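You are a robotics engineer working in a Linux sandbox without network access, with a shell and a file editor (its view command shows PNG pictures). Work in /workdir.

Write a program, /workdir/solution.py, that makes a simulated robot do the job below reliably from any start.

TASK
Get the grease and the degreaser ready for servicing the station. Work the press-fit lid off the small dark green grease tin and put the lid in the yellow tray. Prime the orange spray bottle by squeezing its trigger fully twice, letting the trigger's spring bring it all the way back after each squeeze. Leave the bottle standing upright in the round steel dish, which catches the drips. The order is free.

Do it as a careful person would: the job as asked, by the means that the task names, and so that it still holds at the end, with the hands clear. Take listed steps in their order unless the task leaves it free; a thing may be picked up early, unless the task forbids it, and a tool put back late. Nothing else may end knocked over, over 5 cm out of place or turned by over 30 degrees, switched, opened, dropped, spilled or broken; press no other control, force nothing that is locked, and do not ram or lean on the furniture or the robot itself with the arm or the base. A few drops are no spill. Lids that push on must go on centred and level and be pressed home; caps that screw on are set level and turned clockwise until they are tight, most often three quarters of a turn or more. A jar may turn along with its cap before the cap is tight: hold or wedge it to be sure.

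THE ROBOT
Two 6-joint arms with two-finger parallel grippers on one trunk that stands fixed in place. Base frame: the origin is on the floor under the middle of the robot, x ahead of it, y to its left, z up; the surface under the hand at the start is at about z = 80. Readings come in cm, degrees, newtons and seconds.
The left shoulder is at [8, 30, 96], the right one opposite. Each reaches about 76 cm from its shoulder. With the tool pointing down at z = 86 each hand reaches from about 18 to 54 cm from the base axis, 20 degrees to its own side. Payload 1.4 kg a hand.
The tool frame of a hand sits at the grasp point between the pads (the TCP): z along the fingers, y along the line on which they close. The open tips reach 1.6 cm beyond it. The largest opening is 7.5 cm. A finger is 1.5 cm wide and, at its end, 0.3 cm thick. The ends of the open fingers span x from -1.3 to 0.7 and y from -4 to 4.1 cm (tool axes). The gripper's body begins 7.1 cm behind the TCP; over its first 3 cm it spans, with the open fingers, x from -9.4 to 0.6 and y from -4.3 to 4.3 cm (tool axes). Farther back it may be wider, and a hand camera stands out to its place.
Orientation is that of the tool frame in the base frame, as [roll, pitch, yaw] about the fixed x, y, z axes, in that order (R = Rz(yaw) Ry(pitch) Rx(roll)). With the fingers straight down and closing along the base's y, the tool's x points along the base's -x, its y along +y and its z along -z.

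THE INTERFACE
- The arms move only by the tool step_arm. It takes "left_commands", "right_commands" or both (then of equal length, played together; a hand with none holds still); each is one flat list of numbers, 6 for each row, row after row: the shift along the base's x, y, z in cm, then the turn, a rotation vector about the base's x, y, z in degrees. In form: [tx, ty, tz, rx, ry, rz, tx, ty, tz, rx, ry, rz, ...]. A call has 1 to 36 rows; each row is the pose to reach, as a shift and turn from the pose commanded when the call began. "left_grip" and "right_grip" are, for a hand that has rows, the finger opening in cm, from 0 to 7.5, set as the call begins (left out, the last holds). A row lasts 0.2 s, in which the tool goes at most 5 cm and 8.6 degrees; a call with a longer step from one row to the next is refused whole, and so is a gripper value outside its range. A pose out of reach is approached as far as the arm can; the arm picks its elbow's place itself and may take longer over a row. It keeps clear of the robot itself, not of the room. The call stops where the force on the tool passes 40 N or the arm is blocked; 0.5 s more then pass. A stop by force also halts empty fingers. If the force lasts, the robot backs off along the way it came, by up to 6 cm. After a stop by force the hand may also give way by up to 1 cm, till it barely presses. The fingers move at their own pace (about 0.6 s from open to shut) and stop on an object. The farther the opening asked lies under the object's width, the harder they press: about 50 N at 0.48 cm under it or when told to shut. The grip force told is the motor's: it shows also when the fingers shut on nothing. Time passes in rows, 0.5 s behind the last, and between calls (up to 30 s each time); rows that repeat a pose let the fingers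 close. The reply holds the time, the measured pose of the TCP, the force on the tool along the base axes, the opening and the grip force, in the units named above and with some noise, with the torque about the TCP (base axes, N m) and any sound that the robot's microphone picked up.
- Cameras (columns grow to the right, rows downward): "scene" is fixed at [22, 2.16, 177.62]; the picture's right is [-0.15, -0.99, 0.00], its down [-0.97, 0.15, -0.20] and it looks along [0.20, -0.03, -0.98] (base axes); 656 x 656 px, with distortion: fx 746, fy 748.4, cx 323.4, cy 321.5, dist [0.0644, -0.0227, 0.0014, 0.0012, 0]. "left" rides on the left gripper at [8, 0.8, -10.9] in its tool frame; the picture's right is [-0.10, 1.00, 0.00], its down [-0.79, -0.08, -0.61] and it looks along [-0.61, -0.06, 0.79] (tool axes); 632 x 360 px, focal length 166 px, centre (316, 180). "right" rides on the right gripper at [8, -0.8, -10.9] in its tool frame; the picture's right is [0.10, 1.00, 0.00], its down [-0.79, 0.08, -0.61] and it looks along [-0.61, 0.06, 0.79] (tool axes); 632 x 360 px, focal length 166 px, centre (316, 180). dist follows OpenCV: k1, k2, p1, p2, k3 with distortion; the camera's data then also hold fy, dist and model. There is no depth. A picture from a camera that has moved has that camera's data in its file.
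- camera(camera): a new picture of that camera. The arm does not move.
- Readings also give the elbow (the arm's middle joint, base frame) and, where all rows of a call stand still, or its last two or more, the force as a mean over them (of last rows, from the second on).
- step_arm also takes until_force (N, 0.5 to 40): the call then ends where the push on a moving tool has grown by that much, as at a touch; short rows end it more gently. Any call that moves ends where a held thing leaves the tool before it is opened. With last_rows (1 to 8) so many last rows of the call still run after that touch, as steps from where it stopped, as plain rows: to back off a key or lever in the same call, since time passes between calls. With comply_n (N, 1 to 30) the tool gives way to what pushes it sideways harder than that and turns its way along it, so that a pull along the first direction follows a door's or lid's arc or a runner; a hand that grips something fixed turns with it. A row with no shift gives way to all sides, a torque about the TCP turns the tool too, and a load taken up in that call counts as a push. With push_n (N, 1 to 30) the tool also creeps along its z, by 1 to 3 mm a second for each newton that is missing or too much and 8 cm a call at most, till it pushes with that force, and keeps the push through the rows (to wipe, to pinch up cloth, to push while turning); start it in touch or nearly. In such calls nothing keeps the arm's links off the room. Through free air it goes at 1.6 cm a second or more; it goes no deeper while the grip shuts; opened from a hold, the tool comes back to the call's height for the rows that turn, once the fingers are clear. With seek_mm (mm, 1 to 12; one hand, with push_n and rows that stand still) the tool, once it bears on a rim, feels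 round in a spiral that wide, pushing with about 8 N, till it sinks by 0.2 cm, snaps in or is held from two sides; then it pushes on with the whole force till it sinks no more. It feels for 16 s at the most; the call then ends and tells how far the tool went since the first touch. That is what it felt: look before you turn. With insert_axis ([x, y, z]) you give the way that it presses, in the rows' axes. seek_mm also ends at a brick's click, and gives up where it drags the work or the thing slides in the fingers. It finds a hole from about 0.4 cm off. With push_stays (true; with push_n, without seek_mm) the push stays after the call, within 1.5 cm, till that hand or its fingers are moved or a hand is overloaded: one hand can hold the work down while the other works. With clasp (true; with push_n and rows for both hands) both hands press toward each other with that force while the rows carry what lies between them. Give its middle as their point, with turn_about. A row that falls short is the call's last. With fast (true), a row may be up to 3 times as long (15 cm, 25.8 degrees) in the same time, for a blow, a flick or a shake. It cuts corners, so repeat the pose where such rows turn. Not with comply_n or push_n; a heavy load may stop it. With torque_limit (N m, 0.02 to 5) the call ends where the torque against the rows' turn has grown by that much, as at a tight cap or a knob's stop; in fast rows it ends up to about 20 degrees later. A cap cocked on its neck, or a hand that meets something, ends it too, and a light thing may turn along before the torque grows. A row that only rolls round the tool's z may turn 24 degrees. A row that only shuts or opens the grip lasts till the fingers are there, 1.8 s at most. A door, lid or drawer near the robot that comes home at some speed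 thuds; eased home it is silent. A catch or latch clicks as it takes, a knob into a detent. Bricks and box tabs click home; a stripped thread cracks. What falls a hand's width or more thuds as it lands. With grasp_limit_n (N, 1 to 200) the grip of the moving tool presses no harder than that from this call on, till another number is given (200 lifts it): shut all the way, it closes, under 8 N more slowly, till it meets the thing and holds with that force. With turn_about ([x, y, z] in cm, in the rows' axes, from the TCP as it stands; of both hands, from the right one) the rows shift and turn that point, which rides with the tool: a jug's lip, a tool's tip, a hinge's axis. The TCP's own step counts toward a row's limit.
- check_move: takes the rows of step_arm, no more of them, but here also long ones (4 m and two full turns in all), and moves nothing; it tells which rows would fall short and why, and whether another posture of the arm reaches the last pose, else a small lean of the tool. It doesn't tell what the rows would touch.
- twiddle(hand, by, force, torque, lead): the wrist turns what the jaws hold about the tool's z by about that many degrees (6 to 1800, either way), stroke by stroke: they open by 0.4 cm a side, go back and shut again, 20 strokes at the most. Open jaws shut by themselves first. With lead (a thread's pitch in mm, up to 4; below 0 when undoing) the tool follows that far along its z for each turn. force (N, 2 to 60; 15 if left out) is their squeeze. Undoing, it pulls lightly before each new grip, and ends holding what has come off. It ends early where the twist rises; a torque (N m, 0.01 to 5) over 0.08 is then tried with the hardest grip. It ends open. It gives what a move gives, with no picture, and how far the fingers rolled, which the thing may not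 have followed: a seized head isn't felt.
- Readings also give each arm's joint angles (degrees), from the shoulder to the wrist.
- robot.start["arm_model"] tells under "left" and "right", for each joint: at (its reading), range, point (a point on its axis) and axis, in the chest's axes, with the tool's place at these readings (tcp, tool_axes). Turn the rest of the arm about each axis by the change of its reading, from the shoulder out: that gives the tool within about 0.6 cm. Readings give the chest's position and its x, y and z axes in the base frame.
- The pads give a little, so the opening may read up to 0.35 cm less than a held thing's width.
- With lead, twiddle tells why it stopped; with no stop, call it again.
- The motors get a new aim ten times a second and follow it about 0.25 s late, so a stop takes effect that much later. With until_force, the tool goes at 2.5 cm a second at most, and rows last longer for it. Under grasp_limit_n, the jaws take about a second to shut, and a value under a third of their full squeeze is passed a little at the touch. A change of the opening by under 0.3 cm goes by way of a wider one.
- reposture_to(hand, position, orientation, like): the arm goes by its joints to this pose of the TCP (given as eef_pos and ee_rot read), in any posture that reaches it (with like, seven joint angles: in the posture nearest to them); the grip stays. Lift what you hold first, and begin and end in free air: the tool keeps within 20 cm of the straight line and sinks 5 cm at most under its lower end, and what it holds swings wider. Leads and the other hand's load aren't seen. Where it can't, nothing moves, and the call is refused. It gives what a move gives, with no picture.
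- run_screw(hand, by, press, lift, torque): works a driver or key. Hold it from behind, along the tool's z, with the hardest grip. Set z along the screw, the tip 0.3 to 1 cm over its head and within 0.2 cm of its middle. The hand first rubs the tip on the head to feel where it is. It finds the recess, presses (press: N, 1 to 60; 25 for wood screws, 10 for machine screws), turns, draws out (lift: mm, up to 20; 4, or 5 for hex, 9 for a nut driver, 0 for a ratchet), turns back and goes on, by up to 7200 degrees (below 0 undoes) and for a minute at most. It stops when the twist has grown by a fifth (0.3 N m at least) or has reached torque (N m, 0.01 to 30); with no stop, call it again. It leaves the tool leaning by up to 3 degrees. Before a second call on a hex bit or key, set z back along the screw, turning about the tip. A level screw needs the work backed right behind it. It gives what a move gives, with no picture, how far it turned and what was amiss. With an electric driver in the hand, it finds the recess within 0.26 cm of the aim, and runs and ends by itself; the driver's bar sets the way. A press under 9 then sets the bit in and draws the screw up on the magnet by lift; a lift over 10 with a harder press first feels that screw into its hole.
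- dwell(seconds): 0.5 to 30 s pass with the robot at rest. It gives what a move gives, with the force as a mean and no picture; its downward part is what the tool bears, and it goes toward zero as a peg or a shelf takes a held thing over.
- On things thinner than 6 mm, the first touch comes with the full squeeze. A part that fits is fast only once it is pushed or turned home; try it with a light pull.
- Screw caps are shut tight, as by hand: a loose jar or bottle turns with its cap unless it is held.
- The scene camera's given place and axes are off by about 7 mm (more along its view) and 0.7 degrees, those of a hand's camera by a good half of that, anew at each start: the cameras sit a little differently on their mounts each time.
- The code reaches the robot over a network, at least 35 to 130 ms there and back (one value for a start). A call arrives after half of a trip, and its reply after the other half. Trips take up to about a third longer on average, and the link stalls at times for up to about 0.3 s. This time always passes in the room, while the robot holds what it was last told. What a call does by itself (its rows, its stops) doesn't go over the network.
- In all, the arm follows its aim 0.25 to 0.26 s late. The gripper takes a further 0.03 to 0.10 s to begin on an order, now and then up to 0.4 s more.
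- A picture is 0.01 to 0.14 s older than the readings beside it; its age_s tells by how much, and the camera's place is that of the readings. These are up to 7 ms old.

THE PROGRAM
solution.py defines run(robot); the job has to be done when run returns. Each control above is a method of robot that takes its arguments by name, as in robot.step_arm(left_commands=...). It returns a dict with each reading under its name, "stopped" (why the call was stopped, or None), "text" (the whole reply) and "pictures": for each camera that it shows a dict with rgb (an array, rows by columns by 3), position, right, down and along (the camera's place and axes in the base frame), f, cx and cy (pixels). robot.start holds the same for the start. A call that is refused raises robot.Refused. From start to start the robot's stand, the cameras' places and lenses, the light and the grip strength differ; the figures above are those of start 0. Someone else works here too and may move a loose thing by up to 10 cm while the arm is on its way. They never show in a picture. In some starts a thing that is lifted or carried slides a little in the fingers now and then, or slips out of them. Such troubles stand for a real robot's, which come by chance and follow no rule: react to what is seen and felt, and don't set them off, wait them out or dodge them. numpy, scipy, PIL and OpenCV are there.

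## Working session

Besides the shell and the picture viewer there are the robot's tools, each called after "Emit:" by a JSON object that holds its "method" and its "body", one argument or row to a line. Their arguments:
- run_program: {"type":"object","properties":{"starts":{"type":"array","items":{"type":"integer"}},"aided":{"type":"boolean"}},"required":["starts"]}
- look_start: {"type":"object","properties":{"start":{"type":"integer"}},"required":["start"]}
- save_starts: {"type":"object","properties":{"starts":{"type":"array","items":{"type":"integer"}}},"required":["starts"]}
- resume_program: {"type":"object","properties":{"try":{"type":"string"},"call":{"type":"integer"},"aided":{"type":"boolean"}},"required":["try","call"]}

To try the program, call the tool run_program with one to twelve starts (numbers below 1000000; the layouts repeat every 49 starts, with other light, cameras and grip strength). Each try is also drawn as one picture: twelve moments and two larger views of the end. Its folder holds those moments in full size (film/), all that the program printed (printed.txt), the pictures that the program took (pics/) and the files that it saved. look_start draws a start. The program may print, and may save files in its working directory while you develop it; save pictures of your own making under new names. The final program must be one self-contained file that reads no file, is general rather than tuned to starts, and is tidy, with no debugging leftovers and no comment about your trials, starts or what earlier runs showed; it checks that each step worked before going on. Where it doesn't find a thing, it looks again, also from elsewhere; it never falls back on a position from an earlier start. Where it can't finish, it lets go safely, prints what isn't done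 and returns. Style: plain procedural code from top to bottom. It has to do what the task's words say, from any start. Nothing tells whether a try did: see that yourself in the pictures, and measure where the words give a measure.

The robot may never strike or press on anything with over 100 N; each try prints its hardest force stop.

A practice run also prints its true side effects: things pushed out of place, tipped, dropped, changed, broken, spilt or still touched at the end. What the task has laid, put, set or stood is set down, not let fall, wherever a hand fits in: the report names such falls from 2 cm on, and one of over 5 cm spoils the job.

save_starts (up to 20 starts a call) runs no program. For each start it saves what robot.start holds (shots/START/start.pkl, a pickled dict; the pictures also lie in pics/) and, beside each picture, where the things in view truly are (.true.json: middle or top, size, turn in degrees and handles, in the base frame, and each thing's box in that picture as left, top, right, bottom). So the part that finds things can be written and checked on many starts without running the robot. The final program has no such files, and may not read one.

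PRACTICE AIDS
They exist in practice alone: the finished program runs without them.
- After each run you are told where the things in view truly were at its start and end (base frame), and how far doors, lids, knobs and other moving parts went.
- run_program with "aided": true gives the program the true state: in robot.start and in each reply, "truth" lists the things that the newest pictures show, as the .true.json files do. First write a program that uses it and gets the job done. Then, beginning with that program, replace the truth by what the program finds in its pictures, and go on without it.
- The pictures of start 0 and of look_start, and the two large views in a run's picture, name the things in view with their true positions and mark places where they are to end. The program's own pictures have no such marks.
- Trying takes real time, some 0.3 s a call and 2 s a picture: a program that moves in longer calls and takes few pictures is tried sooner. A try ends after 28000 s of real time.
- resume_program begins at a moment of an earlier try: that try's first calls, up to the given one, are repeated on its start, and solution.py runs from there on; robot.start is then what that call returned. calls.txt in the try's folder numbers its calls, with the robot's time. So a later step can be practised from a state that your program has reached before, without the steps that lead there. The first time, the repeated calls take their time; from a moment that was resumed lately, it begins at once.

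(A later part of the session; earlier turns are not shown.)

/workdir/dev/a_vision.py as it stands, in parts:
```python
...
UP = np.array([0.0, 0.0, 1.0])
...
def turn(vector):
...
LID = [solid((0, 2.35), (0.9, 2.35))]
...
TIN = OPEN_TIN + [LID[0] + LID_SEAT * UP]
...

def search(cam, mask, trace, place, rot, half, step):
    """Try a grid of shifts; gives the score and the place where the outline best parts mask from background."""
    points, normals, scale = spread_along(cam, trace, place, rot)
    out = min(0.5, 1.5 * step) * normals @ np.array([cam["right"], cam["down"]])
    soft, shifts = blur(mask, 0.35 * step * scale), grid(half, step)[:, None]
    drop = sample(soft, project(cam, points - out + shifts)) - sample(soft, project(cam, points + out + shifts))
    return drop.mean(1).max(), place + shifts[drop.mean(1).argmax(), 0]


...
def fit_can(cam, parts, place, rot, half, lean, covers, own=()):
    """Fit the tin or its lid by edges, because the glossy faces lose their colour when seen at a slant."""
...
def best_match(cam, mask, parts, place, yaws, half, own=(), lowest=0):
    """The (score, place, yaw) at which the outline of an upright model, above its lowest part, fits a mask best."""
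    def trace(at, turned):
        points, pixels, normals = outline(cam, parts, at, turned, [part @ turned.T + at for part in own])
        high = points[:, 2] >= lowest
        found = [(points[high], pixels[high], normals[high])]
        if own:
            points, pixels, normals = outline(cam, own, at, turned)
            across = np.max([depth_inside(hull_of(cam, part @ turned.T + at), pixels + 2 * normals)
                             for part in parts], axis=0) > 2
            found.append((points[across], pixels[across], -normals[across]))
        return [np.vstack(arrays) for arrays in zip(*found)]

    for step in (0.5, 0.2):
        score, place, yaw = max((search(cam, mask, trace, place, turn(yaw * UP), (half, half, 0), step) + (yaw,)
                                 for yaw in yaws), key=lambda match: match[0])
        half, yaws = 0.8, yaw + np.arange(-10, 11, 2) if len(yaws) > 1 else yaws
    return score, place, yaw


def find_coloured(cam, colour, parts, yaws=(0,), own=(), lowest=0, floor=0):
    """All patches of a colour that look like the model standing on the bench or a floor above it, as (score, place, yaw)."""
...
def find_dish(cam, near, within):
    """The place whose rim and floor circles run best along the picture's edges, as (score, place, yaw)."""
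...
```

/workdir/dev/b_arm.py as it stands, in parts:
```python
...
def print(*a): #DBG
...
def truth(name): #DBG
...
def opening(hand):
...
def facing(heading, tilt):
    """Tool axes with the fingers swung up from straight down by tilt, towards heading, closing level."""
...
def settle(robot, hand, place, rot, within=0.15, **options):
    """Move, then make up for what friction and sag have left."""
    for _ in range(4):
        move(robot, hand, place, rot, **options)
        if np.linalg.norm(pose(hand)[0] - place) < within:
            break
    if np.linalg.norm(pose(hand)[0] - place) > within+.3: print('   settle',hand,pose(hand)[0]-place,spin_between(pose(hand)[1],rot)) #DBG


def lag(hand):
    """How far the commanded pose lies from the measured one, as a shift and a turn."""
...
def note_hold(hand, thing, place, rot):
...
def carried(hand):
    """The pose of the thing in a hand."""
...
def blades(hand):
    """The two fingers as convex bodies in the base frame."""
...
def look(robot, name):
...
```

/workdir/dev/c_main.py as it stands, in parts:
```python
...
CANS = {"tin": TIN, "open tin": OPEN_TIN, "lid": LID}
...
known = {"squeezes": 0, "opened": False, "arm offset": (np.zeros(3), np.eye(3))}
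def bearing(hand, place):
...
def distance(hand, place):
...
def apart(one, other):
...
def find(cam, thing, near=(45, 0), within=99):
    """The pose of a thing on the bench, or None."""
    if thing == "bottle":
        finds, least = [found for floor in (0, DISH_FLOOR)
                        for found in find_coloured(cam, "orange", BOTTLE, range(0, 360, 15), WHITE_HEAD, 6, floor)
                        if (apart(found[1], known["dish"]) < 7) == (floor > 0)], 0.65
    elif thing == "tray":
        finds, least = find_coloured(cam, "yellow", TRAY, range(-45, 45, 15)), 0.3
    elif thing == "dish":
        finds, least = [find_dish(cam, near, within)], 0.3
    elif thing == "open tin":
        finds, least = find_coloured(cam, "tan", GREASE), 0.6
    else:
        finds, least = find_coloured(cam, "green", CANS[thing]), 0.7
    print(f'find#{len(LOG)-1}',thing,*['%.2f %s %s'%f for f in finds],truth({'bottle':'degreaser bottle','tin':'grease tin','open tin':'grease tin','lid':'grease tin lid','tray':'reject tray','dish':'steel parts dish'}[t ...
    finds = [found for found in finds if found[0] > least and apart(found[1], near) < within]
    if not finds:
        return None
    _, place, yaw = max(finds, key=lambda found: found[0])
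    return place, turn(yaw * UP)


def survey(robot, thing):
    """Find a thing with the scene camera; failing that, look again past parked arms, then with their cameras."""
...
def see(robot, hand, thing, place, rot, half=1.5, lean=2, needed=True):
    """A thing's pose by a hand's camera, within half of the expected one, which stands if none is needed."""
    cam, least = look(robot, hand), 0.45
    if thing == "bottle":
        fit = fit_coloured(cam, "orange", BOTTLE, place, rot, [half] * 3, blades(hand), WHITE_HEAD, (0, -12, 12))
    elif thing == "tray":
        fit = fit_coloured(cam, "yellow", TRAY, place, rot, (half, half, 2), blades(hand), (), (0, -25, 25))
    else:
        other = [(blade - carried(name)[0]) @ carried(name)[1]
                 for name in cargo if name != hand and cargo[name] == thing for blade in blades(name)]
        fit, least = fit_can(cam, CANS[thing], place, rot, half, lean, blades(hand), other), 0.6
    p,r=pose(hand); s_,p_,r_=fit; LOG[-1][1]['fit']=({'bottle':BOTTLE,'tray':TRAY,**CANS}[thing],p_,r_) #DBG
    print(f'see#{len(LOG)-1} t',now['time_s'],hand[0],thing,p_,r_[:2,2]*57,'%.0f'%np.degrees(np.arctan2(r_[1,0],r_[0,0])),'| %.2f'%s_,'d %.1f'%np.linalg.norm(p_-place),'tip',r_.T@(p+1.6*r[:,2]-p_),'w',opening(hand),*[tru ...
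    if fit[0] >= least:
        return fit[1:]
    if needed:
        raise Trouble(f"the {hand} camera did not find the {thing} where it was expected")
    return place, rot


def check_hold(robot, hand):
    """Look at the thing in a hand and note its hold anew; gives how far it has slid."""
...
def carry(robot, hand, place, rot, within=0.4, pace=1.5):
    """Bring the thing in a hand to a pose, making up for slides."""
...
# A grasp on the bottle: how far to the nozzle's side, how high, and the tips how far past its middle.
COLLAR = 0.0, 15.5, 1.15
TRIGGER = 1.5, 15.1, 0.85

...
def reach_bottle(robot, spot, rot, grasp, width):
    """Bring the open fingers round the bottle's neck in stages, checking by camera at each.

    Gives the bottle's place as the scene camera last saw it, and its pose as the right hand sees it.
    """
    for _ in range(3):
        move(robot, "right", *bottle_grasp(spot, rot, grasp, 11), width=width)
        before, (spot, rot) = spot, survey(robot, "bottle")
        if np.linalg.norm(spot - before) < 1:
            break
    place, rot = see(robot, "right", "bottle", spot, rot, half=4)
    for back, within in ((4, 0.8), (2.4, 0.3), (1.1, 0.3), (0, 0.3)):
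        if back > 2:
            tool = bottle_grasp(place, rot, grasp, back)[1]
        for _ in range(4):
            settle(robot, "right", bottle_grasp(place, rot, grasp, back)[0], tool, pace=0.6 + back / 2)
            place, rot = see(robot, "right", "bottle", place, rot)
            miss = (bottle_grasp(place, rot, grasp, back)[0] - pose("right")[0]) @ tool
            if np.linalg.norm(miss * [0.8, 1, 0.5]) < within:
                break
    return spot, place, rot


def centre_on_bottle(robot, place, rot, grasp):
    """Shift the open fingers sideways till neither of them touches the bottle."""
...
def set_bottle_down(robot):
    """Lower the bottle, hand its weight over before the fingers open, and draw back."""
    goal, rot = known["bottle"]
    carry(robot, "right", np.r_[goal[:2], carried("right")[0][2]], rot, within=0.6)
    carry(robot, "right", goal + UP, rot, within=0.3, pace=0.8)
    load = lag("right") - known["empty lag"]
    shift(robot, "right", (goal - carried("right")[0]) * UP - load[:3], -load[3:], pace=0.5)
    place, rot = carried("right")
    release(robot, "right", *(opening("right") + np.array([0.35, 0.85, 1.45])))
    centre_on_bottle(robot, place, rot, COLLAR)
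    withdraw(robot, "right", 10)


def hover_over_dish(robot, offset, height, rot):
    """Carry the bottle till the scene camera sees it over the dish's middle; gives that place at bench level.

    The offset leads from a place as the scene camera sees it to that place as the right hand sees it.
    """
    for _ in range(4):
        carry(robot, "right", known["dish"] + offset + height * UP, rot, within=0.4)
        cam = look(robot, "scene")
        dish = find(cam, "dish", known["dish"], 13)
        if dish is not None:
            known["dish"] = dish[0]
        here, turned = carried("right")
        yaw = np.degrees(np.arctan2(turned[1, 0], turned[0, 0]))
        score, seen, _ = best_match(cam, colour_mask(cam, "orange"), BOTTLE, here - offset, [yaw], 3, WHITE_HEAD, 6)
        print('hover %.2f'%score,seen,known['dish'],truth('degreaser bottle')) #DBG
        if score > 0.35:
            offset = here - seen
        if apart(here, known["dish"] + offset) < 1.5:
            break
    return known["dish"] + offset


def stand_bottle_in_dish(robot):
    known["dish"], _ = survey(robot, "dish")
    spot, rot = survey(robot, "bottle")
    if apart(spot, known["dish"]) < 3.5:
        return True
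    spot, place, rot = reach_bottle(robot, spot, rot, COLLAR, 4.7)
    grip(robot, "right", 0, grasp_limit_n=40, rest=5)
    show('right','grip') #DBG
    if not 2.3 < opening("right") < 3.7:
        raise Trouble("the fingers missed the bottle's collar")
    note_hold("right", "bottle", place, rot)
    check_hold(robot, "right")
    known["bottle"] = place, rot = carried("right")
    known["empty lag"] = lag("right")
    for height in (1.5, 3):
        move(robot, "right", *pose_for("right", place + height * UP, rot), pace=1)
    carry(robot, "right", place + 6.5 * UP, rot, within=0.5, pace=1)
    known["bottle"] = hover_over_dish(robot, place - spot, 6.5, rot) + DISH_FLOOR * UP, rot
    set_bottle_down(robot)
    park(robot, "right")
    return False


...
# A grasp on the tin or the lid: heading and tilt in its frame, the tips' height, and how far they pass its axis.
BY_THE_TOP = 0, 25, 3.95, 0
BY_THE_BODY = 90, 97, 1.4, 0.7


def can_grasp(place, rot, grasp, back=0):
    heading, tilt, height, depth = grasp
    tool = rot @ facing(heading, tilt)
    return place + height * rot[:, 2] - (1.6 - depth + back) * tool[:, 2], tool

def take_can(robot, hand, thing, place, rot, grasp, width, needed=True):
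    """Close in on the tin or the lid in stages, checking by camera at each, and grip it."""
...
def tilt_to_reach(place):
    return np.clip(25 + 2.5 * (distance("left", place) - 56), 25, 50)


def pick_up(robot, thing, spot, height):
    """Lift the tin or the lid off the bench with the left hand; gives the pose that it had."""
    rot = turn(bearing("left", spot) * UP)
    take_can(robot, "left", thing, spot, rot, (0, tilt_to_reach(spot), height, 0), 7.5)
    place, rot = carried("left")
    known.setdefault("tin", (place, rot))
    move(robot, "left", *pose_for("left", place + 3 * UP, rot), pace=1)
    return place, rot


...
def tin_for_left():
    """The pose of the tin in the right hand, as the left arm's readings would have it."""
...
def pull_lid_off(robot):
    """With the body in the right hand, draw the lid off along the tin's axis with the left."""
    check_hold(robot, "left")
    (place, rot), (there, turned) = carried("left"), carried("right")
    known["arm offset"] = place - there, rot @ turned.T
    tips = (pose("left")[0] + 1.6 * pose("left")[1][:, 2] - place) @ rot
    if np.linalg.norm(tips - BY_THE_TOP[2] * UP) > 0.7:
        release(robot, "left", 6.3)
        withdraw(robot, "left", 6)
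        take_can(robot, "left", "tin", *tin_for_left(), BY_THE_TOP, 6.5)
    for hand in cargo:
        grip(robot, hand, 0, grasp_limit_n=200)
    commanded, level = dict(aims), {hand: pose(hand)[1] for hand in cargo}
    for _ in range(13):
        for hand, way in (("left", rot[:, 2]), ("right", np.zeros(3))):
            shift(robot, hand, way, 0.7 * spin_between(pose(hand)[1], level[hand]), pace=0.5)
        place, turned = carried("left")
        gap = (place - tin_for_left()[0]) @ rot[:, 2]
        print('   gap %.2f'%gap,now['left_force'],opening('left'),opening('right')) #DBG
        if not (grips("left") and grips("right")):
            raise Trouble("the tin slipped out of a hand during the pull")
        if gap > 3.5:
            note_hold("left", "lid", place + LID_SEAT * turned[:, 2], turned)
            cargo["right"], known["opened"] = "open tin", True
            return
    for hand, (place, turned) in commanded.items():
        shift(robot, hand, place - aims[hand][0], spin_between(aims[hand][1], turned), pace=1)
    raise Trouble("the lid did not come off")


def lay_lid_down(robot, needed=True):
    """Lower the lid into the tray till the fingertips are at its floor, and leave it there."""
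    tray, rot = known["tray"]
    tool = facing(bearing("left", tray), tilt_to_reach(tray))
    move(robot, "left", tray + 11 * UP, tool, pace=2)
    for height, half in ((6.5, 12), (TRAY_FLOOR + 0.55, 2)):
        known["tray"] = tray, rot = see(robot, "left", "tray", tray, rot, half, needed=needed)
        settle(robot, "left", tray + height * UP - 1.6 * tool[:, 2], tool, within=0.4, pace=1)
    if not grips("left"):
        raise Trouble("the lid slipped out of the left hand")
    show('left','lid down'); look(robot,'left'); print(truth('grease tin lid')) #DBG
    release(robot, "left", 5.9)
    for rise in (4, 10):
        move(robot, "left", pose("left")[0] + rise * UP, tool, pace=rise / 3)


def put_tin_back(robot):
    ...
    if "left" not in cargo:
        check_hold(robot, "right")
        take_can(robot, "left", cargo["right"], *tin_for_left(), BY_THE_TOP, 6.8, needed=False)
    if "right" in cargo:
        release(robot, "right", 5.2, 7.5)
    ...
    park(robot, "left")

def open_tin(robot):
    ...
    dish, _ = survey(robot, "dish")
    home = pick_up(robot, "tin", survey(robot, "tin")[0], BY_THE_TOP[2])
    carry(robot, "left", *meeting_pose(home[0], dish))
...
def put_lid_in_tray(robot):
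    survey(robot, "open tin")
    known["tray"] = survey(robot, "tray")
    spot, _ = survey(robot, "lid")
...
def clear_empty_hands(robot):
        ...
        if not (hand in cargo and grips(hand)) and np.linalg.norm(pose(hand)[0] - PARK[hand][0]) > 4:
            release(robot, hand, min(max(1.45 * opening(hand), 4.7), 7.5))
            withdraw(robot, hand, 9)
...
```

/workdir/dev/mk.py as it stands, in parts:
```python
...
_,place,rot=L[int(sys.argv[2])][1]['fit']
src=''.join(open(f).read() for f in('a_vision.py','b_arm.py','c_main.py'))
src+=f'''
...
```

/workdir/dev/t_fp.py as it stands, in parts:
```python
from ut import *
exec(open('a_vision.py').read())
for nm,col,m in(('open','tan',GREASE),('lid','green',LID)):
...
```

View /workdir/z.png

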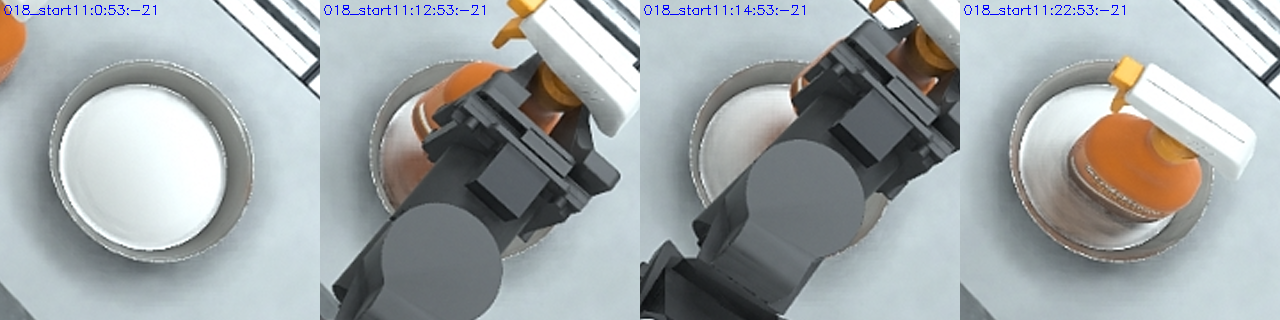

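```bash
cd /workdir/dev; cp c_main.py c_main_018.py; cp a_vision.py a_vision_018.py; python3 - <<'EOF'
import re
def sub(path,pairs):
    s=open(path).read()
    for a,b in pairs:
        assert s.count(a)==1,(path,s.count(a),a)
        s=s.replace(a,b)
    open(path,'w').write(s)
sub('a_vision.py',[
('def search(cam, mask, trace, place, rot, half, step):','def search(cam, mask, trace, place, rot, half, step, margin=0.5):'),
('out = min(0.5, 1.5 * step) * normals','out = margin * normals'),
('''    for step in (0.5, 0.2):
        score, place, yaw = max((search(cam, mask, trace, place, turn(yaw * UP), (half, half, 0), step) + (yaw,)
                                 for yaw in yaws), key=lambda match: match[0])
''','''    for step, margin in ((0.5, 0.5), (0.2, 0.3 if own else 0.5)):
        matches = [search(cam, mask, trace, place, turn(yaw * UP), (half, half, 0), step, margin) + (yaw,)
                   for yaw in yaws]
        score, place, yaw = max(matches, key=lambda match: match[0])
'''),
])
sub('c_main.py',[
('''    else:
        finds, least = find_coloured(cam, "green", CANS[thing]), 0.7
''','''    elif thing == "lid":
        finds, least = [found for found in find_coloured(cam, "green", LID)
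                        if apart(found[1], known["open tin"]) > 3.5 and apart(found[1], known["tray"][0]) < 28], 0.7
    else:
        finds, least = find_coloured(cam, "green", TIN), 0.7
'''),
('''        fit, least = fit_can(cam, CANS[thing], place, rot, half, lean, blades(hand), other), 0.6
''','''        fit = fit_can(cam, CANS[thing], place, rot, half, lean, blades(hand), other)
        least = 0.45 if np.linalg.norm(fit[1] - place) < 1 else 0.6
'''),
('''COLLAR = 0.0, 15.5, 1.15
TRIGGER = 1.5, 15.1, 0.85''','''COLLAR = 0.1, 15.35, 1.0
TRIGGER = 1.65, 15.1, 0.85'''),
('''    Gives the bottle's place as the scene camera last saw it, and its pose as the right hand sees it.
''','''    Gives the bottle's place as the scene camera last saw it, and its pose as the right hand saw it untouched.
'''),
('''            if np.linalg.norm(miss * [0.8, 1, 0.5]) < within:
                break
    return spot, place, rot
''','''            if np.linalg.norm(miss * [0.8, 1, 0.5]) < within:
                break
        if back > 2:
            standing = place, rot
    return spot, *standing
'''),
('''*(opening("right") + np.array([0.35, 0.85, 1.45])))''','''*(opening("right") + np.array([0.35, 0.85])))'''),
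('''    for _ in range(4):
        carry(robot, "right", known["dish"] + offset + height * UP, rot, within=0.4)
        cam = look(robot, "scene")
        dish = find(cam, "dish", known["dish"], 13)
        if dish is not None:
            known["dish"] = dish[0]
''','''    watch_dish(look(robot, "scene"))
    for _ in range(4):
        carry(robot, "right", known["dish"] + offset + height * UP, rot, within=0.4)
        cam = look(robot, "scene")
        watch_dish(cam)
'''),
('''def hover_over_dish(''','''def watch_dish(cam):
    """Follow the dish, which the arm may partly hide, if it clearly shows at another place."""
    stays, moved = (find_dish(cam, known["dish"], within) for within in (1, 13))
    print('watch %.2f %.2f'%(stays[0],moved[0]),moved[1],truth('steel parts dish')) #DBG
    if moved[0] > max(0.3, stays[0] + 0.1):
        known["dish"] = moved[1]


def hover_over_dish('''),
('COLLAR, 4.7)','COLLAR, 4.2)'),
('''    note_hold("right", "bottle", place, rot)
    check_hold(robot, "right")
    known["bottle"] = place, rot = carried("right")
    known["empty lag"] = lag("right")
''','''    known["bottle"], known["empty lag"] = (place, rot), lag("right")
    note_hold("right", "bottle", place, rot)
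    check_hold(robot, "right")
'''),
('''BY_THE_TOP = 0, 25, 3.95, 0
BY_THE_BODY = 90, 97, 1.4, 0.7
''','''BY_THE_BODY = 90, 97, 1.4, 0.7
TOP_GRIP = 3.95


def by_the_top(height=TOP_GRIP):
    return 0, known["tilt"], height, 0
'''),
('25 + 2.5 * (distance("left", place) - 56)','25 + 2 * (distance("left", place) - 51)'),
('''    rot = turn(bearing("left", spot) * UP)
    take_can(robot, "left", thing, spot, rot, (0, tilt_to_reach(spot), height, 0), 7.5)
''','''    known["tilt"] = max(tilt_to_reach(spot), tilt_to_reach(known["tray"][0]))
    take_can(robot, "left", thing, spot, turn(bearing("left", spot) * UP), by_the_top(height), 7.5)
'''),
('tips - BY_THE_TOP[2] * UP','tips - TOP_GRIP * UP'),
('*tin_for_left(), BY_THE_TOP, 6.5)','*tin_for_left(), by_the_top(), 6.5)'),
('''    tool = facing(bearing("left", tray), tilt_to_reach(tray))''','''    tool = facing(bearing("left", tray), max(min(known["tilt"], 42), tilt_to_reach(tray)))'''),
('*tin_for_left(), BY_THE_TOP, 6.8, needed=False)','*tin_for_left(), by_the_top(), 6.5, needed=False)'),
('survey(robot, "tin")[0], BY_THE_TOP[2])','survey(robot, "tin")[0], TOP_GRIP)'),
('''    survey(robot, "open tin")
''','''    known["open tin"], _ = survey(robot, "open tin")
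'''),
('max(1.45 * opening(hand), 4.7)','max(1.4 * opening(hand), 4.2)'),
])
EOF
cat a_vision.py b_arm.py c_main.py > ../solution.py; cat t_fp.py
```

```text
from ut import *
exec(open('a_vision.py').read())
for nm,col,m in(('open','tan',GREASE),('lid','green',LID)):
    print(nm,*[[round(float(q[0]),2) for q in sorted(find_coloured(pickle.load(open(f'../shots/{k}/start.pkl','rb'))['pictures']['scene'],col,m),key=lambda q:-q[0])[:2]] for k in range(40)])
```

Emit:
{"method": "run_program", "body": {
  "starts": [3,9,11,12,13,14,16,17],
  "aided": true
}}

```text
start 3: the program ran to its end; ended at 292 s after 218 calls; force stops 0; side effects: none; picture: runs/020_start3/film.png
truly, at the start (base frame, cm): grease tin middle [58.2, 9.0, 82.5], turned -90.0 degrees; degreaser bottle trigger middle [55.2, -1.1, 98.0], turned to -0.0 degrees (shut 0.0, open 20.0); degreaser bottle middle [55.2, -4.2, 91.2], turned -90.0 degrees; parts dish top [58.0, -21.0, 81.4], turned -90.0 degrees; reject tray middle [56.0, 23.0, 80.6], turned -90.0 degrees; steel parts dish middle [58.0, -21.0, 82.1], turned -90.0 degrees; grease tin lid middle [58.2, 9.0, 84.8], turned -90.0 degrees; spare end cap middle [76.5, 28.7, 80.7], turned -90.0 degrees; wide-bore cylinder body middle [76.6, 35.5, 81.5], turned 82.0 degrees; spare end cap middle [76.5, 23.7, 80.7], turned -90.0 degrees; wide-bore cylinder body middle [76.4, 40.4, 81.5], turned -136.0 degrees; wide-bore cylinder body middle [76.5, 45.7, 81.5], turned 46.0 degrees; upper coils middle [81.5, 29.9, 81.7], slid to 0.0 (shut 0.0, open 0.8); upper coils middle [81.5, 27.5, 81.7], slid to 0.0 (shut 0.0, open 0.8); coil spring middle [81.5, 29.9, 80.9], turned 153.0 degrees; coil spring middle [81.5, 27.5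, 80.9], turned -12.0 degrees
truly, at the end (base frame, cm): grease tin middle [58.4, 8.8, 82.5], turned -91.0 degrees; degreaser bottle trigger middle [55.4, -16.5, 99.4], turned to -0.0 degrees (shut 0.0, open 20.0); degreaser bottle middle [56.4, -19.4, 92.6], turned -71.0 degrees; grease tin lid middle [55.1, 23.3, 80.8], turned -74.0 degrees; reject tray middle [55.1, 23.8, 80.6], turned -89.0 degrees; steel parts dish middle [58.0, -21.0, 82.1], turned -90.0 degrees
truly, parts that move: degreaser bottle trigger turns from 0 (shut) to 20 (open) degrees: -0 at the start, -0 to 20 on the way, -0 at the end; upper coils slides from 0 (shut) to 8 (open) mm: 0 at the start, 0 to 0 on the way, 0 at the end; spring feeder slide slides from 0 (shut) to 66 (open) mm: 0 at the start, 0 to 0 on the way, 0 at the end
t 61.5 # 15 Starting a step anew: the right arm was stopped: stopped in row 5 (right hand): the arm was blocked; the commanded pose is now the measured one
t 285.7 # 71 The job is done.

start 9: the program ran to its end; ended at 364 s after 300 calls; force stops 0; side effects: none; picture: runs/020_start9/film.png
truly, at the start (base frame, cm): grease tin middle [58.2, 9.0, 82.5], turned -90.0 degrees; degreaser bottle trigger middle [55.2, -1.1, 98.0], turned to -0.0 degrees (shut 0.0, open 20.0); degreaser bottle middle [55.2, -4.2, 91.2], turned -90.0 degrees; parts dish top [58.0, -21.0, 81.4], turned -90.0 degrees; reject tray middle [56.0, 23.0, 80.6], turned -90.0 degrees; steel parts dish middle [58.0, -21.0, 82.1], turned -90.0 degrees; grease tin lid middle [58.2, 9.0, 84.8], turned -90.0 degrees; spare end cap middle [76.5, 28.7, 80.7], turned -90.0 degrees; wide-bore cylinder body middle [76.6, 35.5, 81.5], turned 82.0 degrees; spare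 end cap middle [76.5, 23.7, 80.7], turned -90.0 degrees; wide-bore cylinder body middle [76.4, 40.4, 81.5], turned -136.0 degrees; wide-bore cylinder body middle [76.5, 45.7, 81.5], turned 46.0 degrees; upper coils middle [81.5, 27.5, 81.7], slid to 0.0 (shut 0.0, open 0.8); coil spring middle [81.5, 27.5, 80.9], turned -12.0 degrees; upper coils middle [81.2, 22.5, 81.7], slid to 0.0 (shut 0.0, open 0.8); wide-bore cylinder body middle [76.5, 50.3, 81.5], turned -99.0 degrees
truly, at the end (base frame, cm): grease tin middle [58.4, 9.2, 82.5], turned -95.0 degrees; degreaser bottle trigger middle [57.2, -18.4, 99.4], turned to -0.0 degrees (shut 0.0, open 20.0); degreaser bottle middle [57.0, -21.4, 92.6], turned -93.0 degrees; parts dish top [58.0, -21.0, 81.4], turned -90.0 degrees; grease tin lid middle [55.7, 22.7, 80.8], turned -80.0 degrees; reject tray middle [55.9, 22.4, 80.6], turned -90.0 degrees; steel parts dish middle [58.0, -21.0, 82.1], turned -90.0 degrees
truly, parts that move: degreaser bottle trigger turns from 0 (shut) to 20 (open) degrees: -0 at the start, -0 to 20 on the way, -0 at the end; upper coils slides from 0 (shut) to 8 (open) mm: 0 at the start, 0 to 0 on the way, 0 at the end; spring feeder slide slides from 0 (shut) to 66 (open) mm: 0 at the start, 0 to 0 on the way, 0 at the end
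t 207.1 # 50 Starting a step anew: the left arm was stopped: stopped in row 8 (left hand): the held thing left the tool; the commanded pose is now the measured one
t 358.9 # 92 The job is done.

start 11: the program ran to its end; ended at 379 s after 335 calls; force stops 0; side effects: grease tin tipped; grease tin on the floor; grease tin/lid on the floor; grease tin was pushed out of place; picture: runs/020_start11/film.png
truly, at the start (base frame, cm): grease tin middle [53.2, 9.0, 82.5], turned -90.0 degrees; degreaser bottle trigger middle [50.2, -1.1, 98.0], turned to -0.0 degrees (shut 0.0, open 20.0); degreaser bottle middle [50.2, -4.2, 91.2], turned -90.0 degrees; parts dish top [53.0, -21.0, 81.4], turned -90.0 degrees; reject tray middle [51.0, 23.0, 80.6], turned -90.0 degrees; steel parts dish middle [53.0, -21.0, 82.1], turned -90.0 degrees; grease tin lid middle [53.2, 9.0, 84.8], turned -90.0 degrees; spare end cap middle [71.5, 28.7, 80.7], turned -90.0 degrees; wide-bore cylinder body middle [71.6, 35.5, 81.5], turned 82.0 degrees; spare end cap middle [71.5, 23.7, 80.7], turned -90.0 degrees; wide-bore cylinder body middle [71.4, 40.4, 81.5], turned -136.0 degrees; wide-bore cylinder body middle [71.5, 45.7, 81.5], turned 46.0 degrees; upper coils middle [76.5, 29.9, 81.7], slid to 0.0 (shut 0.0, open 0.8); upper coils middle [76.5, 27.5, 81.7], slid to 0.0 (shut 0.0, open 0.8); coil spring middle [76.5, 29.9, 80.9], turned 153.0 degrees; coil spring middle [76.5, 27.5, 80.9], turned -12.0 degrees
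truly, at the end (base frame, cm): grease tin middle [24.6, -12.4, 2.3], turned -7.0 degrees; degreaser bottle trigger middle [50.5, -15.9, 99.4], turned to -0.0 degrees (shut 0.0, open 20.0); degreaser bottle middle [51.2, -18.9, 92.6], turned -79.0 degrees; steel parts dish middle [53.0, -21.0, 82.1], turned -90.0 degrees; reject tray middle [51.0, 23.0, 80.6], turned -90.0 degrees; wide-bore cylinder body middle [71.6, 35.5, 81.5], turned 82.0 degrees; wide-bore cylinder body middle [71.4, 40.4, 81.5], turned -136.0 degrees
truly, parts that move: degreaser bottle trigger turns from 0 (shut) to 20 (open) degrees: -0 at the start, -0 to 20 on the way, -0 at the end; upper coils slides from 0 (shut) to 8 (open) mm: 0 at the start, 0 to 0 on the way, 0 at the end; spring feeder slide slides from 0 (shut) to 66 (open) mm: 0 at the start, 0 to 0 on the way, 0 at the end
t 201.9 # 49 Starting a step anew: the left arm was stopped: stopped in row 2 (left hand): the held thing left the tool; the commanded pose is now the measured one
t 221.4 # 57 Starting a step anew: the tin was not found
t 232.5 # 65 Starting a step anew: the tin was not found
t 243.7 # 73 Starting a step anew: the tin was not found
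t 254.2 # 78 Starting a step anew: the open tin was not found
t 265.1 # 83 Starting a step anew: the open tin was not found
t 275.9 # 88 Starting a step anew: the open tin was not found
t 286.1 # 93 Starting a step anew: the open tin was not found
t 302.1 # 103 Starting a step anew: the tin was not found
t 313.2 # 111 Starting a step anew: the tin was not found
t 324.6 # 119 Starting a step anew: the tin was not found
t 335.9 # 127 Starting a step anew: the tin was not found
t 346.9 # 132 Starting a step anew: the open tin was not found
t 357.4 # 137 Starting a step anew: the open tin was not found
t 368.0 # 142 Starting a step anew: the open tin was not found
t 378.6 # 147 Starting a step anew: the open tin was not found
t 378.6 # 148 Not done: take the lid off the tin; put the lid in the tray

start 12: the program ran to its end; ended at 310 s after 242 calls; force stops 0; side effects: none; picture: runs/020_start12/film.png
truly, at the start (base frame, cm): grease tin middle [48.2, 9.0, 82.5], turned -90.0 degrees; degreaser bottle trigger middle [45.2, -1.1, 98.0], turned to -0.0 degrees (shut 0.0, open 20.0); degreaser bottle middle [45.2, -4.2, 91.2], turned -90.0 degrees; parts dish top [48.0, -21.0, 81.4], turned -90.0 degrees; reject tray middle [46.0, 23.0, 80.6], turned -90.0 degrees; steel parts dish middle [48.0, -21.0, 82.1], turned -90.0 degrees; grease tin lid middle [48.2, 9.0, 84.8], turned -90.0 degrees; spare end cap middle [66.5, 28.7, 80.7], turned -90.0 degrees; spare end cap middle [66.5, 23.7, 80.7], turned -90.0 degrees; upper coils middle [71.5, 29.9, 81.7], slid to 0.0 (shut 0.0, open 0.8); upper coils middle [71.5, 27.5, 81.7], slid to 0.0 (shut 0.0, open 0.8); coil spring middle [71.5, 29.9, 80.9], turned 153.0 degrees; coil spring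 middle [71.5, 27.5, 80.9], turned -12.0 degrees; upper coils middle [71.2, 22.5, 81.7], slid to 0.0 (shut 0.0, open 0.8); tray of spare parts middle [71.5, 26.2, 80.6], turned -90.0 degrees; upper coils middle [71.7, 25.0, 81.7], slid to 0.0 (shut 0.0, open 0.8)
truly, at the end (base frame, cm): grease tin middle [48.4, 9.0, 82.5], turned -90.0 degrees; degreaser bottle trigger middle [46.7, -16.1, 99.4], turned to -0.0 degrees (shut 0.0, open 20.0); degreaser bottle middle [47.1, -19.2, 92.6], turned -83.0 degrees; parts dish top [48.0, -21.0, 81.4], turned -90.0 degrees; reject tray middle [44.7, 23.7, 80.6], turned -88.0 degrees; grease tin lid middle [45.7, 23.4, 80.8], turned -70.0 degrees; steel parts dish middle [48.0, -21.0, 82.1], turned -90.0 degrees; wide-bore cylinder body middle [66.6, 35.5, 81.5], turned 82.0 degrees; wide-bore cylinder body middle [66.4, 40.4, 81.5], turned -136.0 degrees; spare end cap middle [66.5, 28.7, 80.7], turned -90.0 degrees; spare end cap middle [66.5, 23.7, 80.7], turned -90.0 degrees; upper coils middle [71.5, 29.9, 81.7], slid to 0.0 (shut 0.0, open 0.8); narrow-bore cylinder body middle [71.6, 35.3, 81.5], turned -42.0 degrees; upper coils middle [71.5, 27.5, 81.7], slid to 0.0 (shut 0.0, open 0.8); coil spring middle [71.5, 29.9, 80.9], turned 153.0 degrees; narrow-bore cylinder body middle [71.5, 40.6, 81.5], turned 164.0 degrees
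truly, parts that move: degreaser bottle trigger turns from 0 (shut) to 20 (open) degrees: -0 at the start, -0 to 20 on the way, -0 at the end; upper coils slides from 0 (shut) to 8 (open) mm: 0 at the start, 0 to 0 on the way, 0 at the end; spring feeder slide slides from 0 (shut) to 66 (open) mm: 0 at the start, 0 to 0 on the way, 0 at the end
t 303.2 # 72 The job is done.

start 13: the program ran to its end; ended at 294 s after 242 calls; force stops 0; side effects: none; picture: runs/020_start13/film.png
truly, at the start (base frame, cm): grease tin middle [53.2, 4.0, 82.5], turned -90.0 degrees; degreaser bottle trigger middle [50.2, -6.1, 98.0], turned to -0.0 degrees (shut 0.0, open 20.0); degreaser bottle middle [50.2, -9.2, 91.2], turned -90.0 degrees; parts dish top [53.0, -26.0, 81.4], turned -90.0 degrees; steel parts dish middle [53.0, -26.0, 82.1], turned -90.0 degrees; reject tray middle [51.0, 18.0, 80.6], turned -90.0 degrees; grease tin lid middle [53.2, 4.0, 84.8], turned -90.0 degrees; wide-bore cylinder body middle [71.6, 30.5, 81.5], turned 82.0 degrees; wide-bore cylinder body middle [71.4, 35.4, 81.5], turned -136.0 degrees; spare end cap middle [71.5, 23.7, 80.7], turned -90.0 degrees; wide-bore cylinder body middle [71.5, 40.7, 81.5], turned 46.0 degrees; spare end cap middle [71.5, 18.7, 80.7], turned -90.0 degrees; wide-bore cylinder body middle [71.5, 45.3, 81.5], turned -99.0 degrees; narrow-bore cylinder body middle [76.6, 30.3, 81.5], turned -42.0 degrees; upper coils middle [76.5, 24.9, 81.7], slid to 0.0 (shut 0.0, open 0.8); narrow-bore cylinder body middle [76.5, 35.6, 81.5], turned 164.0 degrees
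truly, at the end (base frame, cm): grease tin middle [53.2, 4.1, 82.5], turned -91.0 degrees; degreaser bottle trigger middle [51.0, -20.5, 99.4], turned to -0.0 degrees (shut 0.0, open 20.0); degreaser bottle middle [51.4, -23.6, 92.6], turned -82.0 degrees; steel parts dish middle [53.0, -26.0, 82.1], turned -90.0 degrees; grease tin lid middle [51.5, 18.2, 80.8], turned -76.0 degrees; reject tray middle [51.1, 18.5, 80.6], turned -90.0 degrees; wide-bore cylinder body middle [71.4, 35.4, 81.5], turned -136.0 degrees; wide-bore cylinder body middle [71.6, 30.5, 81.5], turned 82.0 degrees
truly, parts that move: degreaser bottle trigger turns from 0 (shut) to 20 (open) degrees: -0 at the start, -0 to 20 on the way, -0 at the end; upper coils slides from 0 (shut) to 8 (open) mm: 0 at the start, 0 to 0 on the way, 0 at the end; spring feeder slide slides from 0 (shut) to 66 (open) mm: 0 at the start, 0 to 0 on the way, 0 at the end
t 288.1 # 73 The job is done.

start 14: the program ran to its end; ended at 298 s after 248 calls; force stops 0; side effects: none; picture: runs/020_start14/film.png
truly, at the start (base frame, cm): grease tin middle [48.2, 4.0, 82.5], turned -90.0 degrees; degreaser bottle trigger middle [45.2, -6.1, 98.0], turned to -0.0 degrees (shut 0.0, open 20.0); degreaser bottle middle [45.2, -9.2, 91.2], turned -90.0 degrees; parts dish top [48.0, -26.0, 81.4], turned -90.0 degrees; steel parts dish middle [48.0, -26.0, 82.1], turned -90.0 degrees; reject tray middle [46.0, 18.0, 80.6], turned -90.0 degrees; wide-bore cylinder body middle [66.6, 30.5, 81.5], turned 82.0 degrees; grease tin lid middle [48.2, 4.0, 84.8], turned -90.0 degrees; wide-bore cylinder body middle [66.4, 35.4, 81.5], turned -136.0 degrees; spare end cap middle [66.5,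 23.7, 80.7], turned -90.0 degrees; wide-bore cylinder body middle [66.5, 40.7, 81.5], turned 46.0 degrees; spare end cap middle [66.5, 18.7, 80.7], turned -90.0 degrees; wide-bore cylinder body middle [66.5, 45.3, 81.5], turned -99.0 degrees; narrow-bore cylinder body middle [71.6, 30.3, 81.5], turned -42.0 degrees; upper coils middle [71.5, 24.9, 81.7], slid to 0.0 (shut 0.0, open 0.8); coil spring middle [71.5, 24.9, 80.9], turned 153.0 degrees
truly, at the end (base frame, cm): grease tin middle [48.5, 4.2, 82.5], turned -89.0 degrees; degreaser bottle trigger middle [45.6, -22.5, 99.4], turned to -0.0 degrees (shut 0.0, open 20.0); degreaser bottle middle [46.5, -25.4, 92.6], turned -73.0 degrees; steel parts dish middle [48.0, -26.0, 82.1], turned -90.0 degrees; grease tin lid middle [45.7, 18.0, 80.8], turned -78.0 degrees; reject tray middle [44.9, 18.0, 80.6], turned -92.0 degrees; wide-bore cylinder body middle [66.4, 35.4, 81.5], turned -136.0 degrees; wide-bore cylinder body middle [66.6, 30.5, 81.5], turned 82.0 degrees; wide-bore cylinder body middle [66.5, 40.7, 81.5], turned 46.0 degrees; spare end cap middle [66.5, 23.7, 80.7], turned -90.0 degrees; wide-bore cylinder body middle [66.5, 45.3, 81.5], turned -99.0 degrees; spare end cap middle [66.5, 18.7, 80.7], turned -90.0 degrees; narrow-bore cylinder body middle [71.5, 35.6, 81.5], turned 164.0 degrees; narrow-bore cylinder body middle [71.6, 30.3, 81.5], turned -42.0 degrees
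truly, parts that move: degreaser bottle trigger turns from 0 (shut) to 20 (open) degrees: -0 at the start, -0 to 20 on the way, -0 at the end; upper coils slides from 0 (shut) to 8 (open) mm: 0 at the start, 0 to 0 on the way, 0 at the end; spring feeder slide slides from 0 (shut) to 66 (open) mm: 0 at the start, 0 to 0 on the way, 0 at the end
t 291.9 # 70 The job is done.

start 16: the program ran to its end; ended at 315 s after 247 calls; force stops 0; side effects: none; picture: runs/020_start16/film.png
truly, at the start (base frame, cm): grease tin middle [53.2, 14.0, 82.5], turned -90.0 degrees; degreaser bottle trigger middle [50.2, 3.9, 98.0], turned to -0.0 degrees (shut 0.0, open 20.0); degreaser bottle middle [50.2, 0.8, 91.2], turned -90.0 degrees; parts dish top [53.0, -16.0, 81.4], turned -90.0 degrees; reject tray middle [51.0, 28.0, 80.6], turned -90.0 degrees; steel parts dish middle [53.0, -16.0, 82.1], turned -90.0 degrees; grease tin lid middle [53.2, 14.0, 84.8], turned -90.0 degrees; spare end cap middle [71.5, 28.7, 80.7], turned -90.0 degrees; spare end cap middle [71.5, 33.7, 80.7], turned -90.0 degrees; wide-bore cylinder body middle [71.6, 40.5, 81.5], turned 82.0 degrees; wide-bore cylinder body middle [71.4, 45.4, 81.5], turned -136.0 degrees; upper coils middle [76.2, 27.5, 81.7], slid to 0.0 (shut 0.0, open 0.8); coil spring middle [76.2, 27.5, 80.9], turned 76.0 degrees; upper coils middle [76.5, 32.5, 81.7], slid to 0.0 (shut 0.0, open 0.8); upper coils middle [76.7, 30.0, 81.7], slid to 0.0 (shut 0.0, open 0.8); coil spring middle [76.5, 32.5, 80.9], turned -12.0 degrees
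truly, at the end (base frame, cm): grease tin middle [53.5, 14.1, 82.5], turned -91.0 degrees; degreaser bottle trigger middle [51.2, -10.1, 99.4], turned to -0.0 degrees (shut 0.0, open 20.0); degreaser bottle middle [51.5, -13.1, 92.6], turned -84.0 degrees; parts dish top [52.9, -16.0, 81.4], turned -92.0 degrees; reject tray middle [51.0, 28.7, 80.6], turned -90.0 degrees; grease tin lid middle [51.9, 28.2, 80.8], turned -73.0 degrees; steel parts dish middle [52.9, -16.0, 82.1], turned -92.0 degrees; spare end cap middle [71.5, 33.7, 80.7], turned -90.0 degrees; spare end cap middle [71.5, 28.7, 80.7], turned -90.0 degrees; wide-bore cylinder body middle [71.6, 40.5, 81.5], turned 82.0 degrees
truly, parts that move: degreaser bottle trigger turns from 0 (shut) to 20 (open) degrees: -0 at the start, -0 to 20 on the way, -0 at the end; upper coils slides from 0 (shut) to 8 (open) mm: 0 at the start, 0 to 0 on the way, 0 at the end; spring feeder slide slides from 0 (shut) to 66 (open) mm: 0 at the start, 0 to 0 on the way, 0 at the end
t 308.9 # 74 The job is done.

start 17: the program ran to its end; ended at 310 s after 230 calls; force stops 0; side effects: none; picture: runs/020_start17/film.png
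truly, at the start (base frame, cm): grease tin middle [53.2, 9.0, 82.5], turned -90.0 degrees; degreaser bottle trigger middle [50.2, -1.1, 98.0], turned to -0.0 degrees (shut 0.0, open 20.0); degreaser bottle middle [50.2, -4.2, 91.2], turned -90.0 degrees; parts dish top [53.0, -21.0, 81.4], turned -90.0 degrees; reject tray middle [51.0, 23.0, 80.6], turned -90.0 degrees; steel parts dish middle [53.0, -21.0, 82.1], turned -90.0 degrees; grease tin lid middle [53.2, 9.0, 84.8], turned -90.0 degrees; spare end cap middle [71.5, 28.7, 80.7], turned -90.0 degrees; wide-bore cylinder body middle [71.6, 35.5, 81.5], turned 82.0 degrees; spare end cap middle [71.5, 23.7, 80.7], turned -90.0 degrees; wide-bore cylinder body middle [71.4, 40.4, 81.5], turned -136.0 degrees; wide-bore cylinder body middle [71.5, 45.7, 81.5], turned 46.0 degrees; upper coils middle [76.5, 29.9, 81.7], slid to 0.0 (shut 0.0, open 0.8); upper coils middle [76.5, 27.5, 81.7], slid to 0.0 (shut 0.0, open 0.8); coil spring middle [76.5, 29.9, 80.9], turned 153.0 degrees; coil spring middle [76.5, 27.5, 80.9], turned -12.0 degrees
truly, at the end (base frame, cm): grease tin middle [53.2, 9.3, 82.5], turned -90.0 degrees; degreaser bottle trigger middle [52.3, -15.3, 99.4], turned to -0.0 degrees (shut 0.0, open 20.0); degreaser bottle middle [52.3, -18.3, 92.6], turned -91.0 degrees; reject tray middle [50.9, 22.5, 80.6], turned -90.0 degrees; grease tin lid middle [51.6, 22.5, 80.8], turned -74.0 degrees; steel parts dish middle [53.0, -21.0, 82.1], turned -90.0 degrees; wide-bore cylinder body middle [71.6, 35.5, 81.5], turned 82.0 degrees; wide-bore cylinder body middle [71.4, 40.4, 81.5], turned -136.0 degrees; spare end cap middle [71.5, 28.7, 80.7], turned -90.0 degrees
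truly, parts that move: degreaser bottle trigger turns from 0 (shut) to 20 (open) degrees: -0 at the start, -0 to 20 on the way, -0 at the end; upper coils slides from 0 (shut) to 8 (open) mm: 0 at the start, 0 to 0 on the way, 0 at the end; spring feeder slide slides from 0 (shut) to 66 (open) mm: 0 at the start, 0 to 0 on the way, 0 at the end
t 303.2 # 68 The job is done.
```

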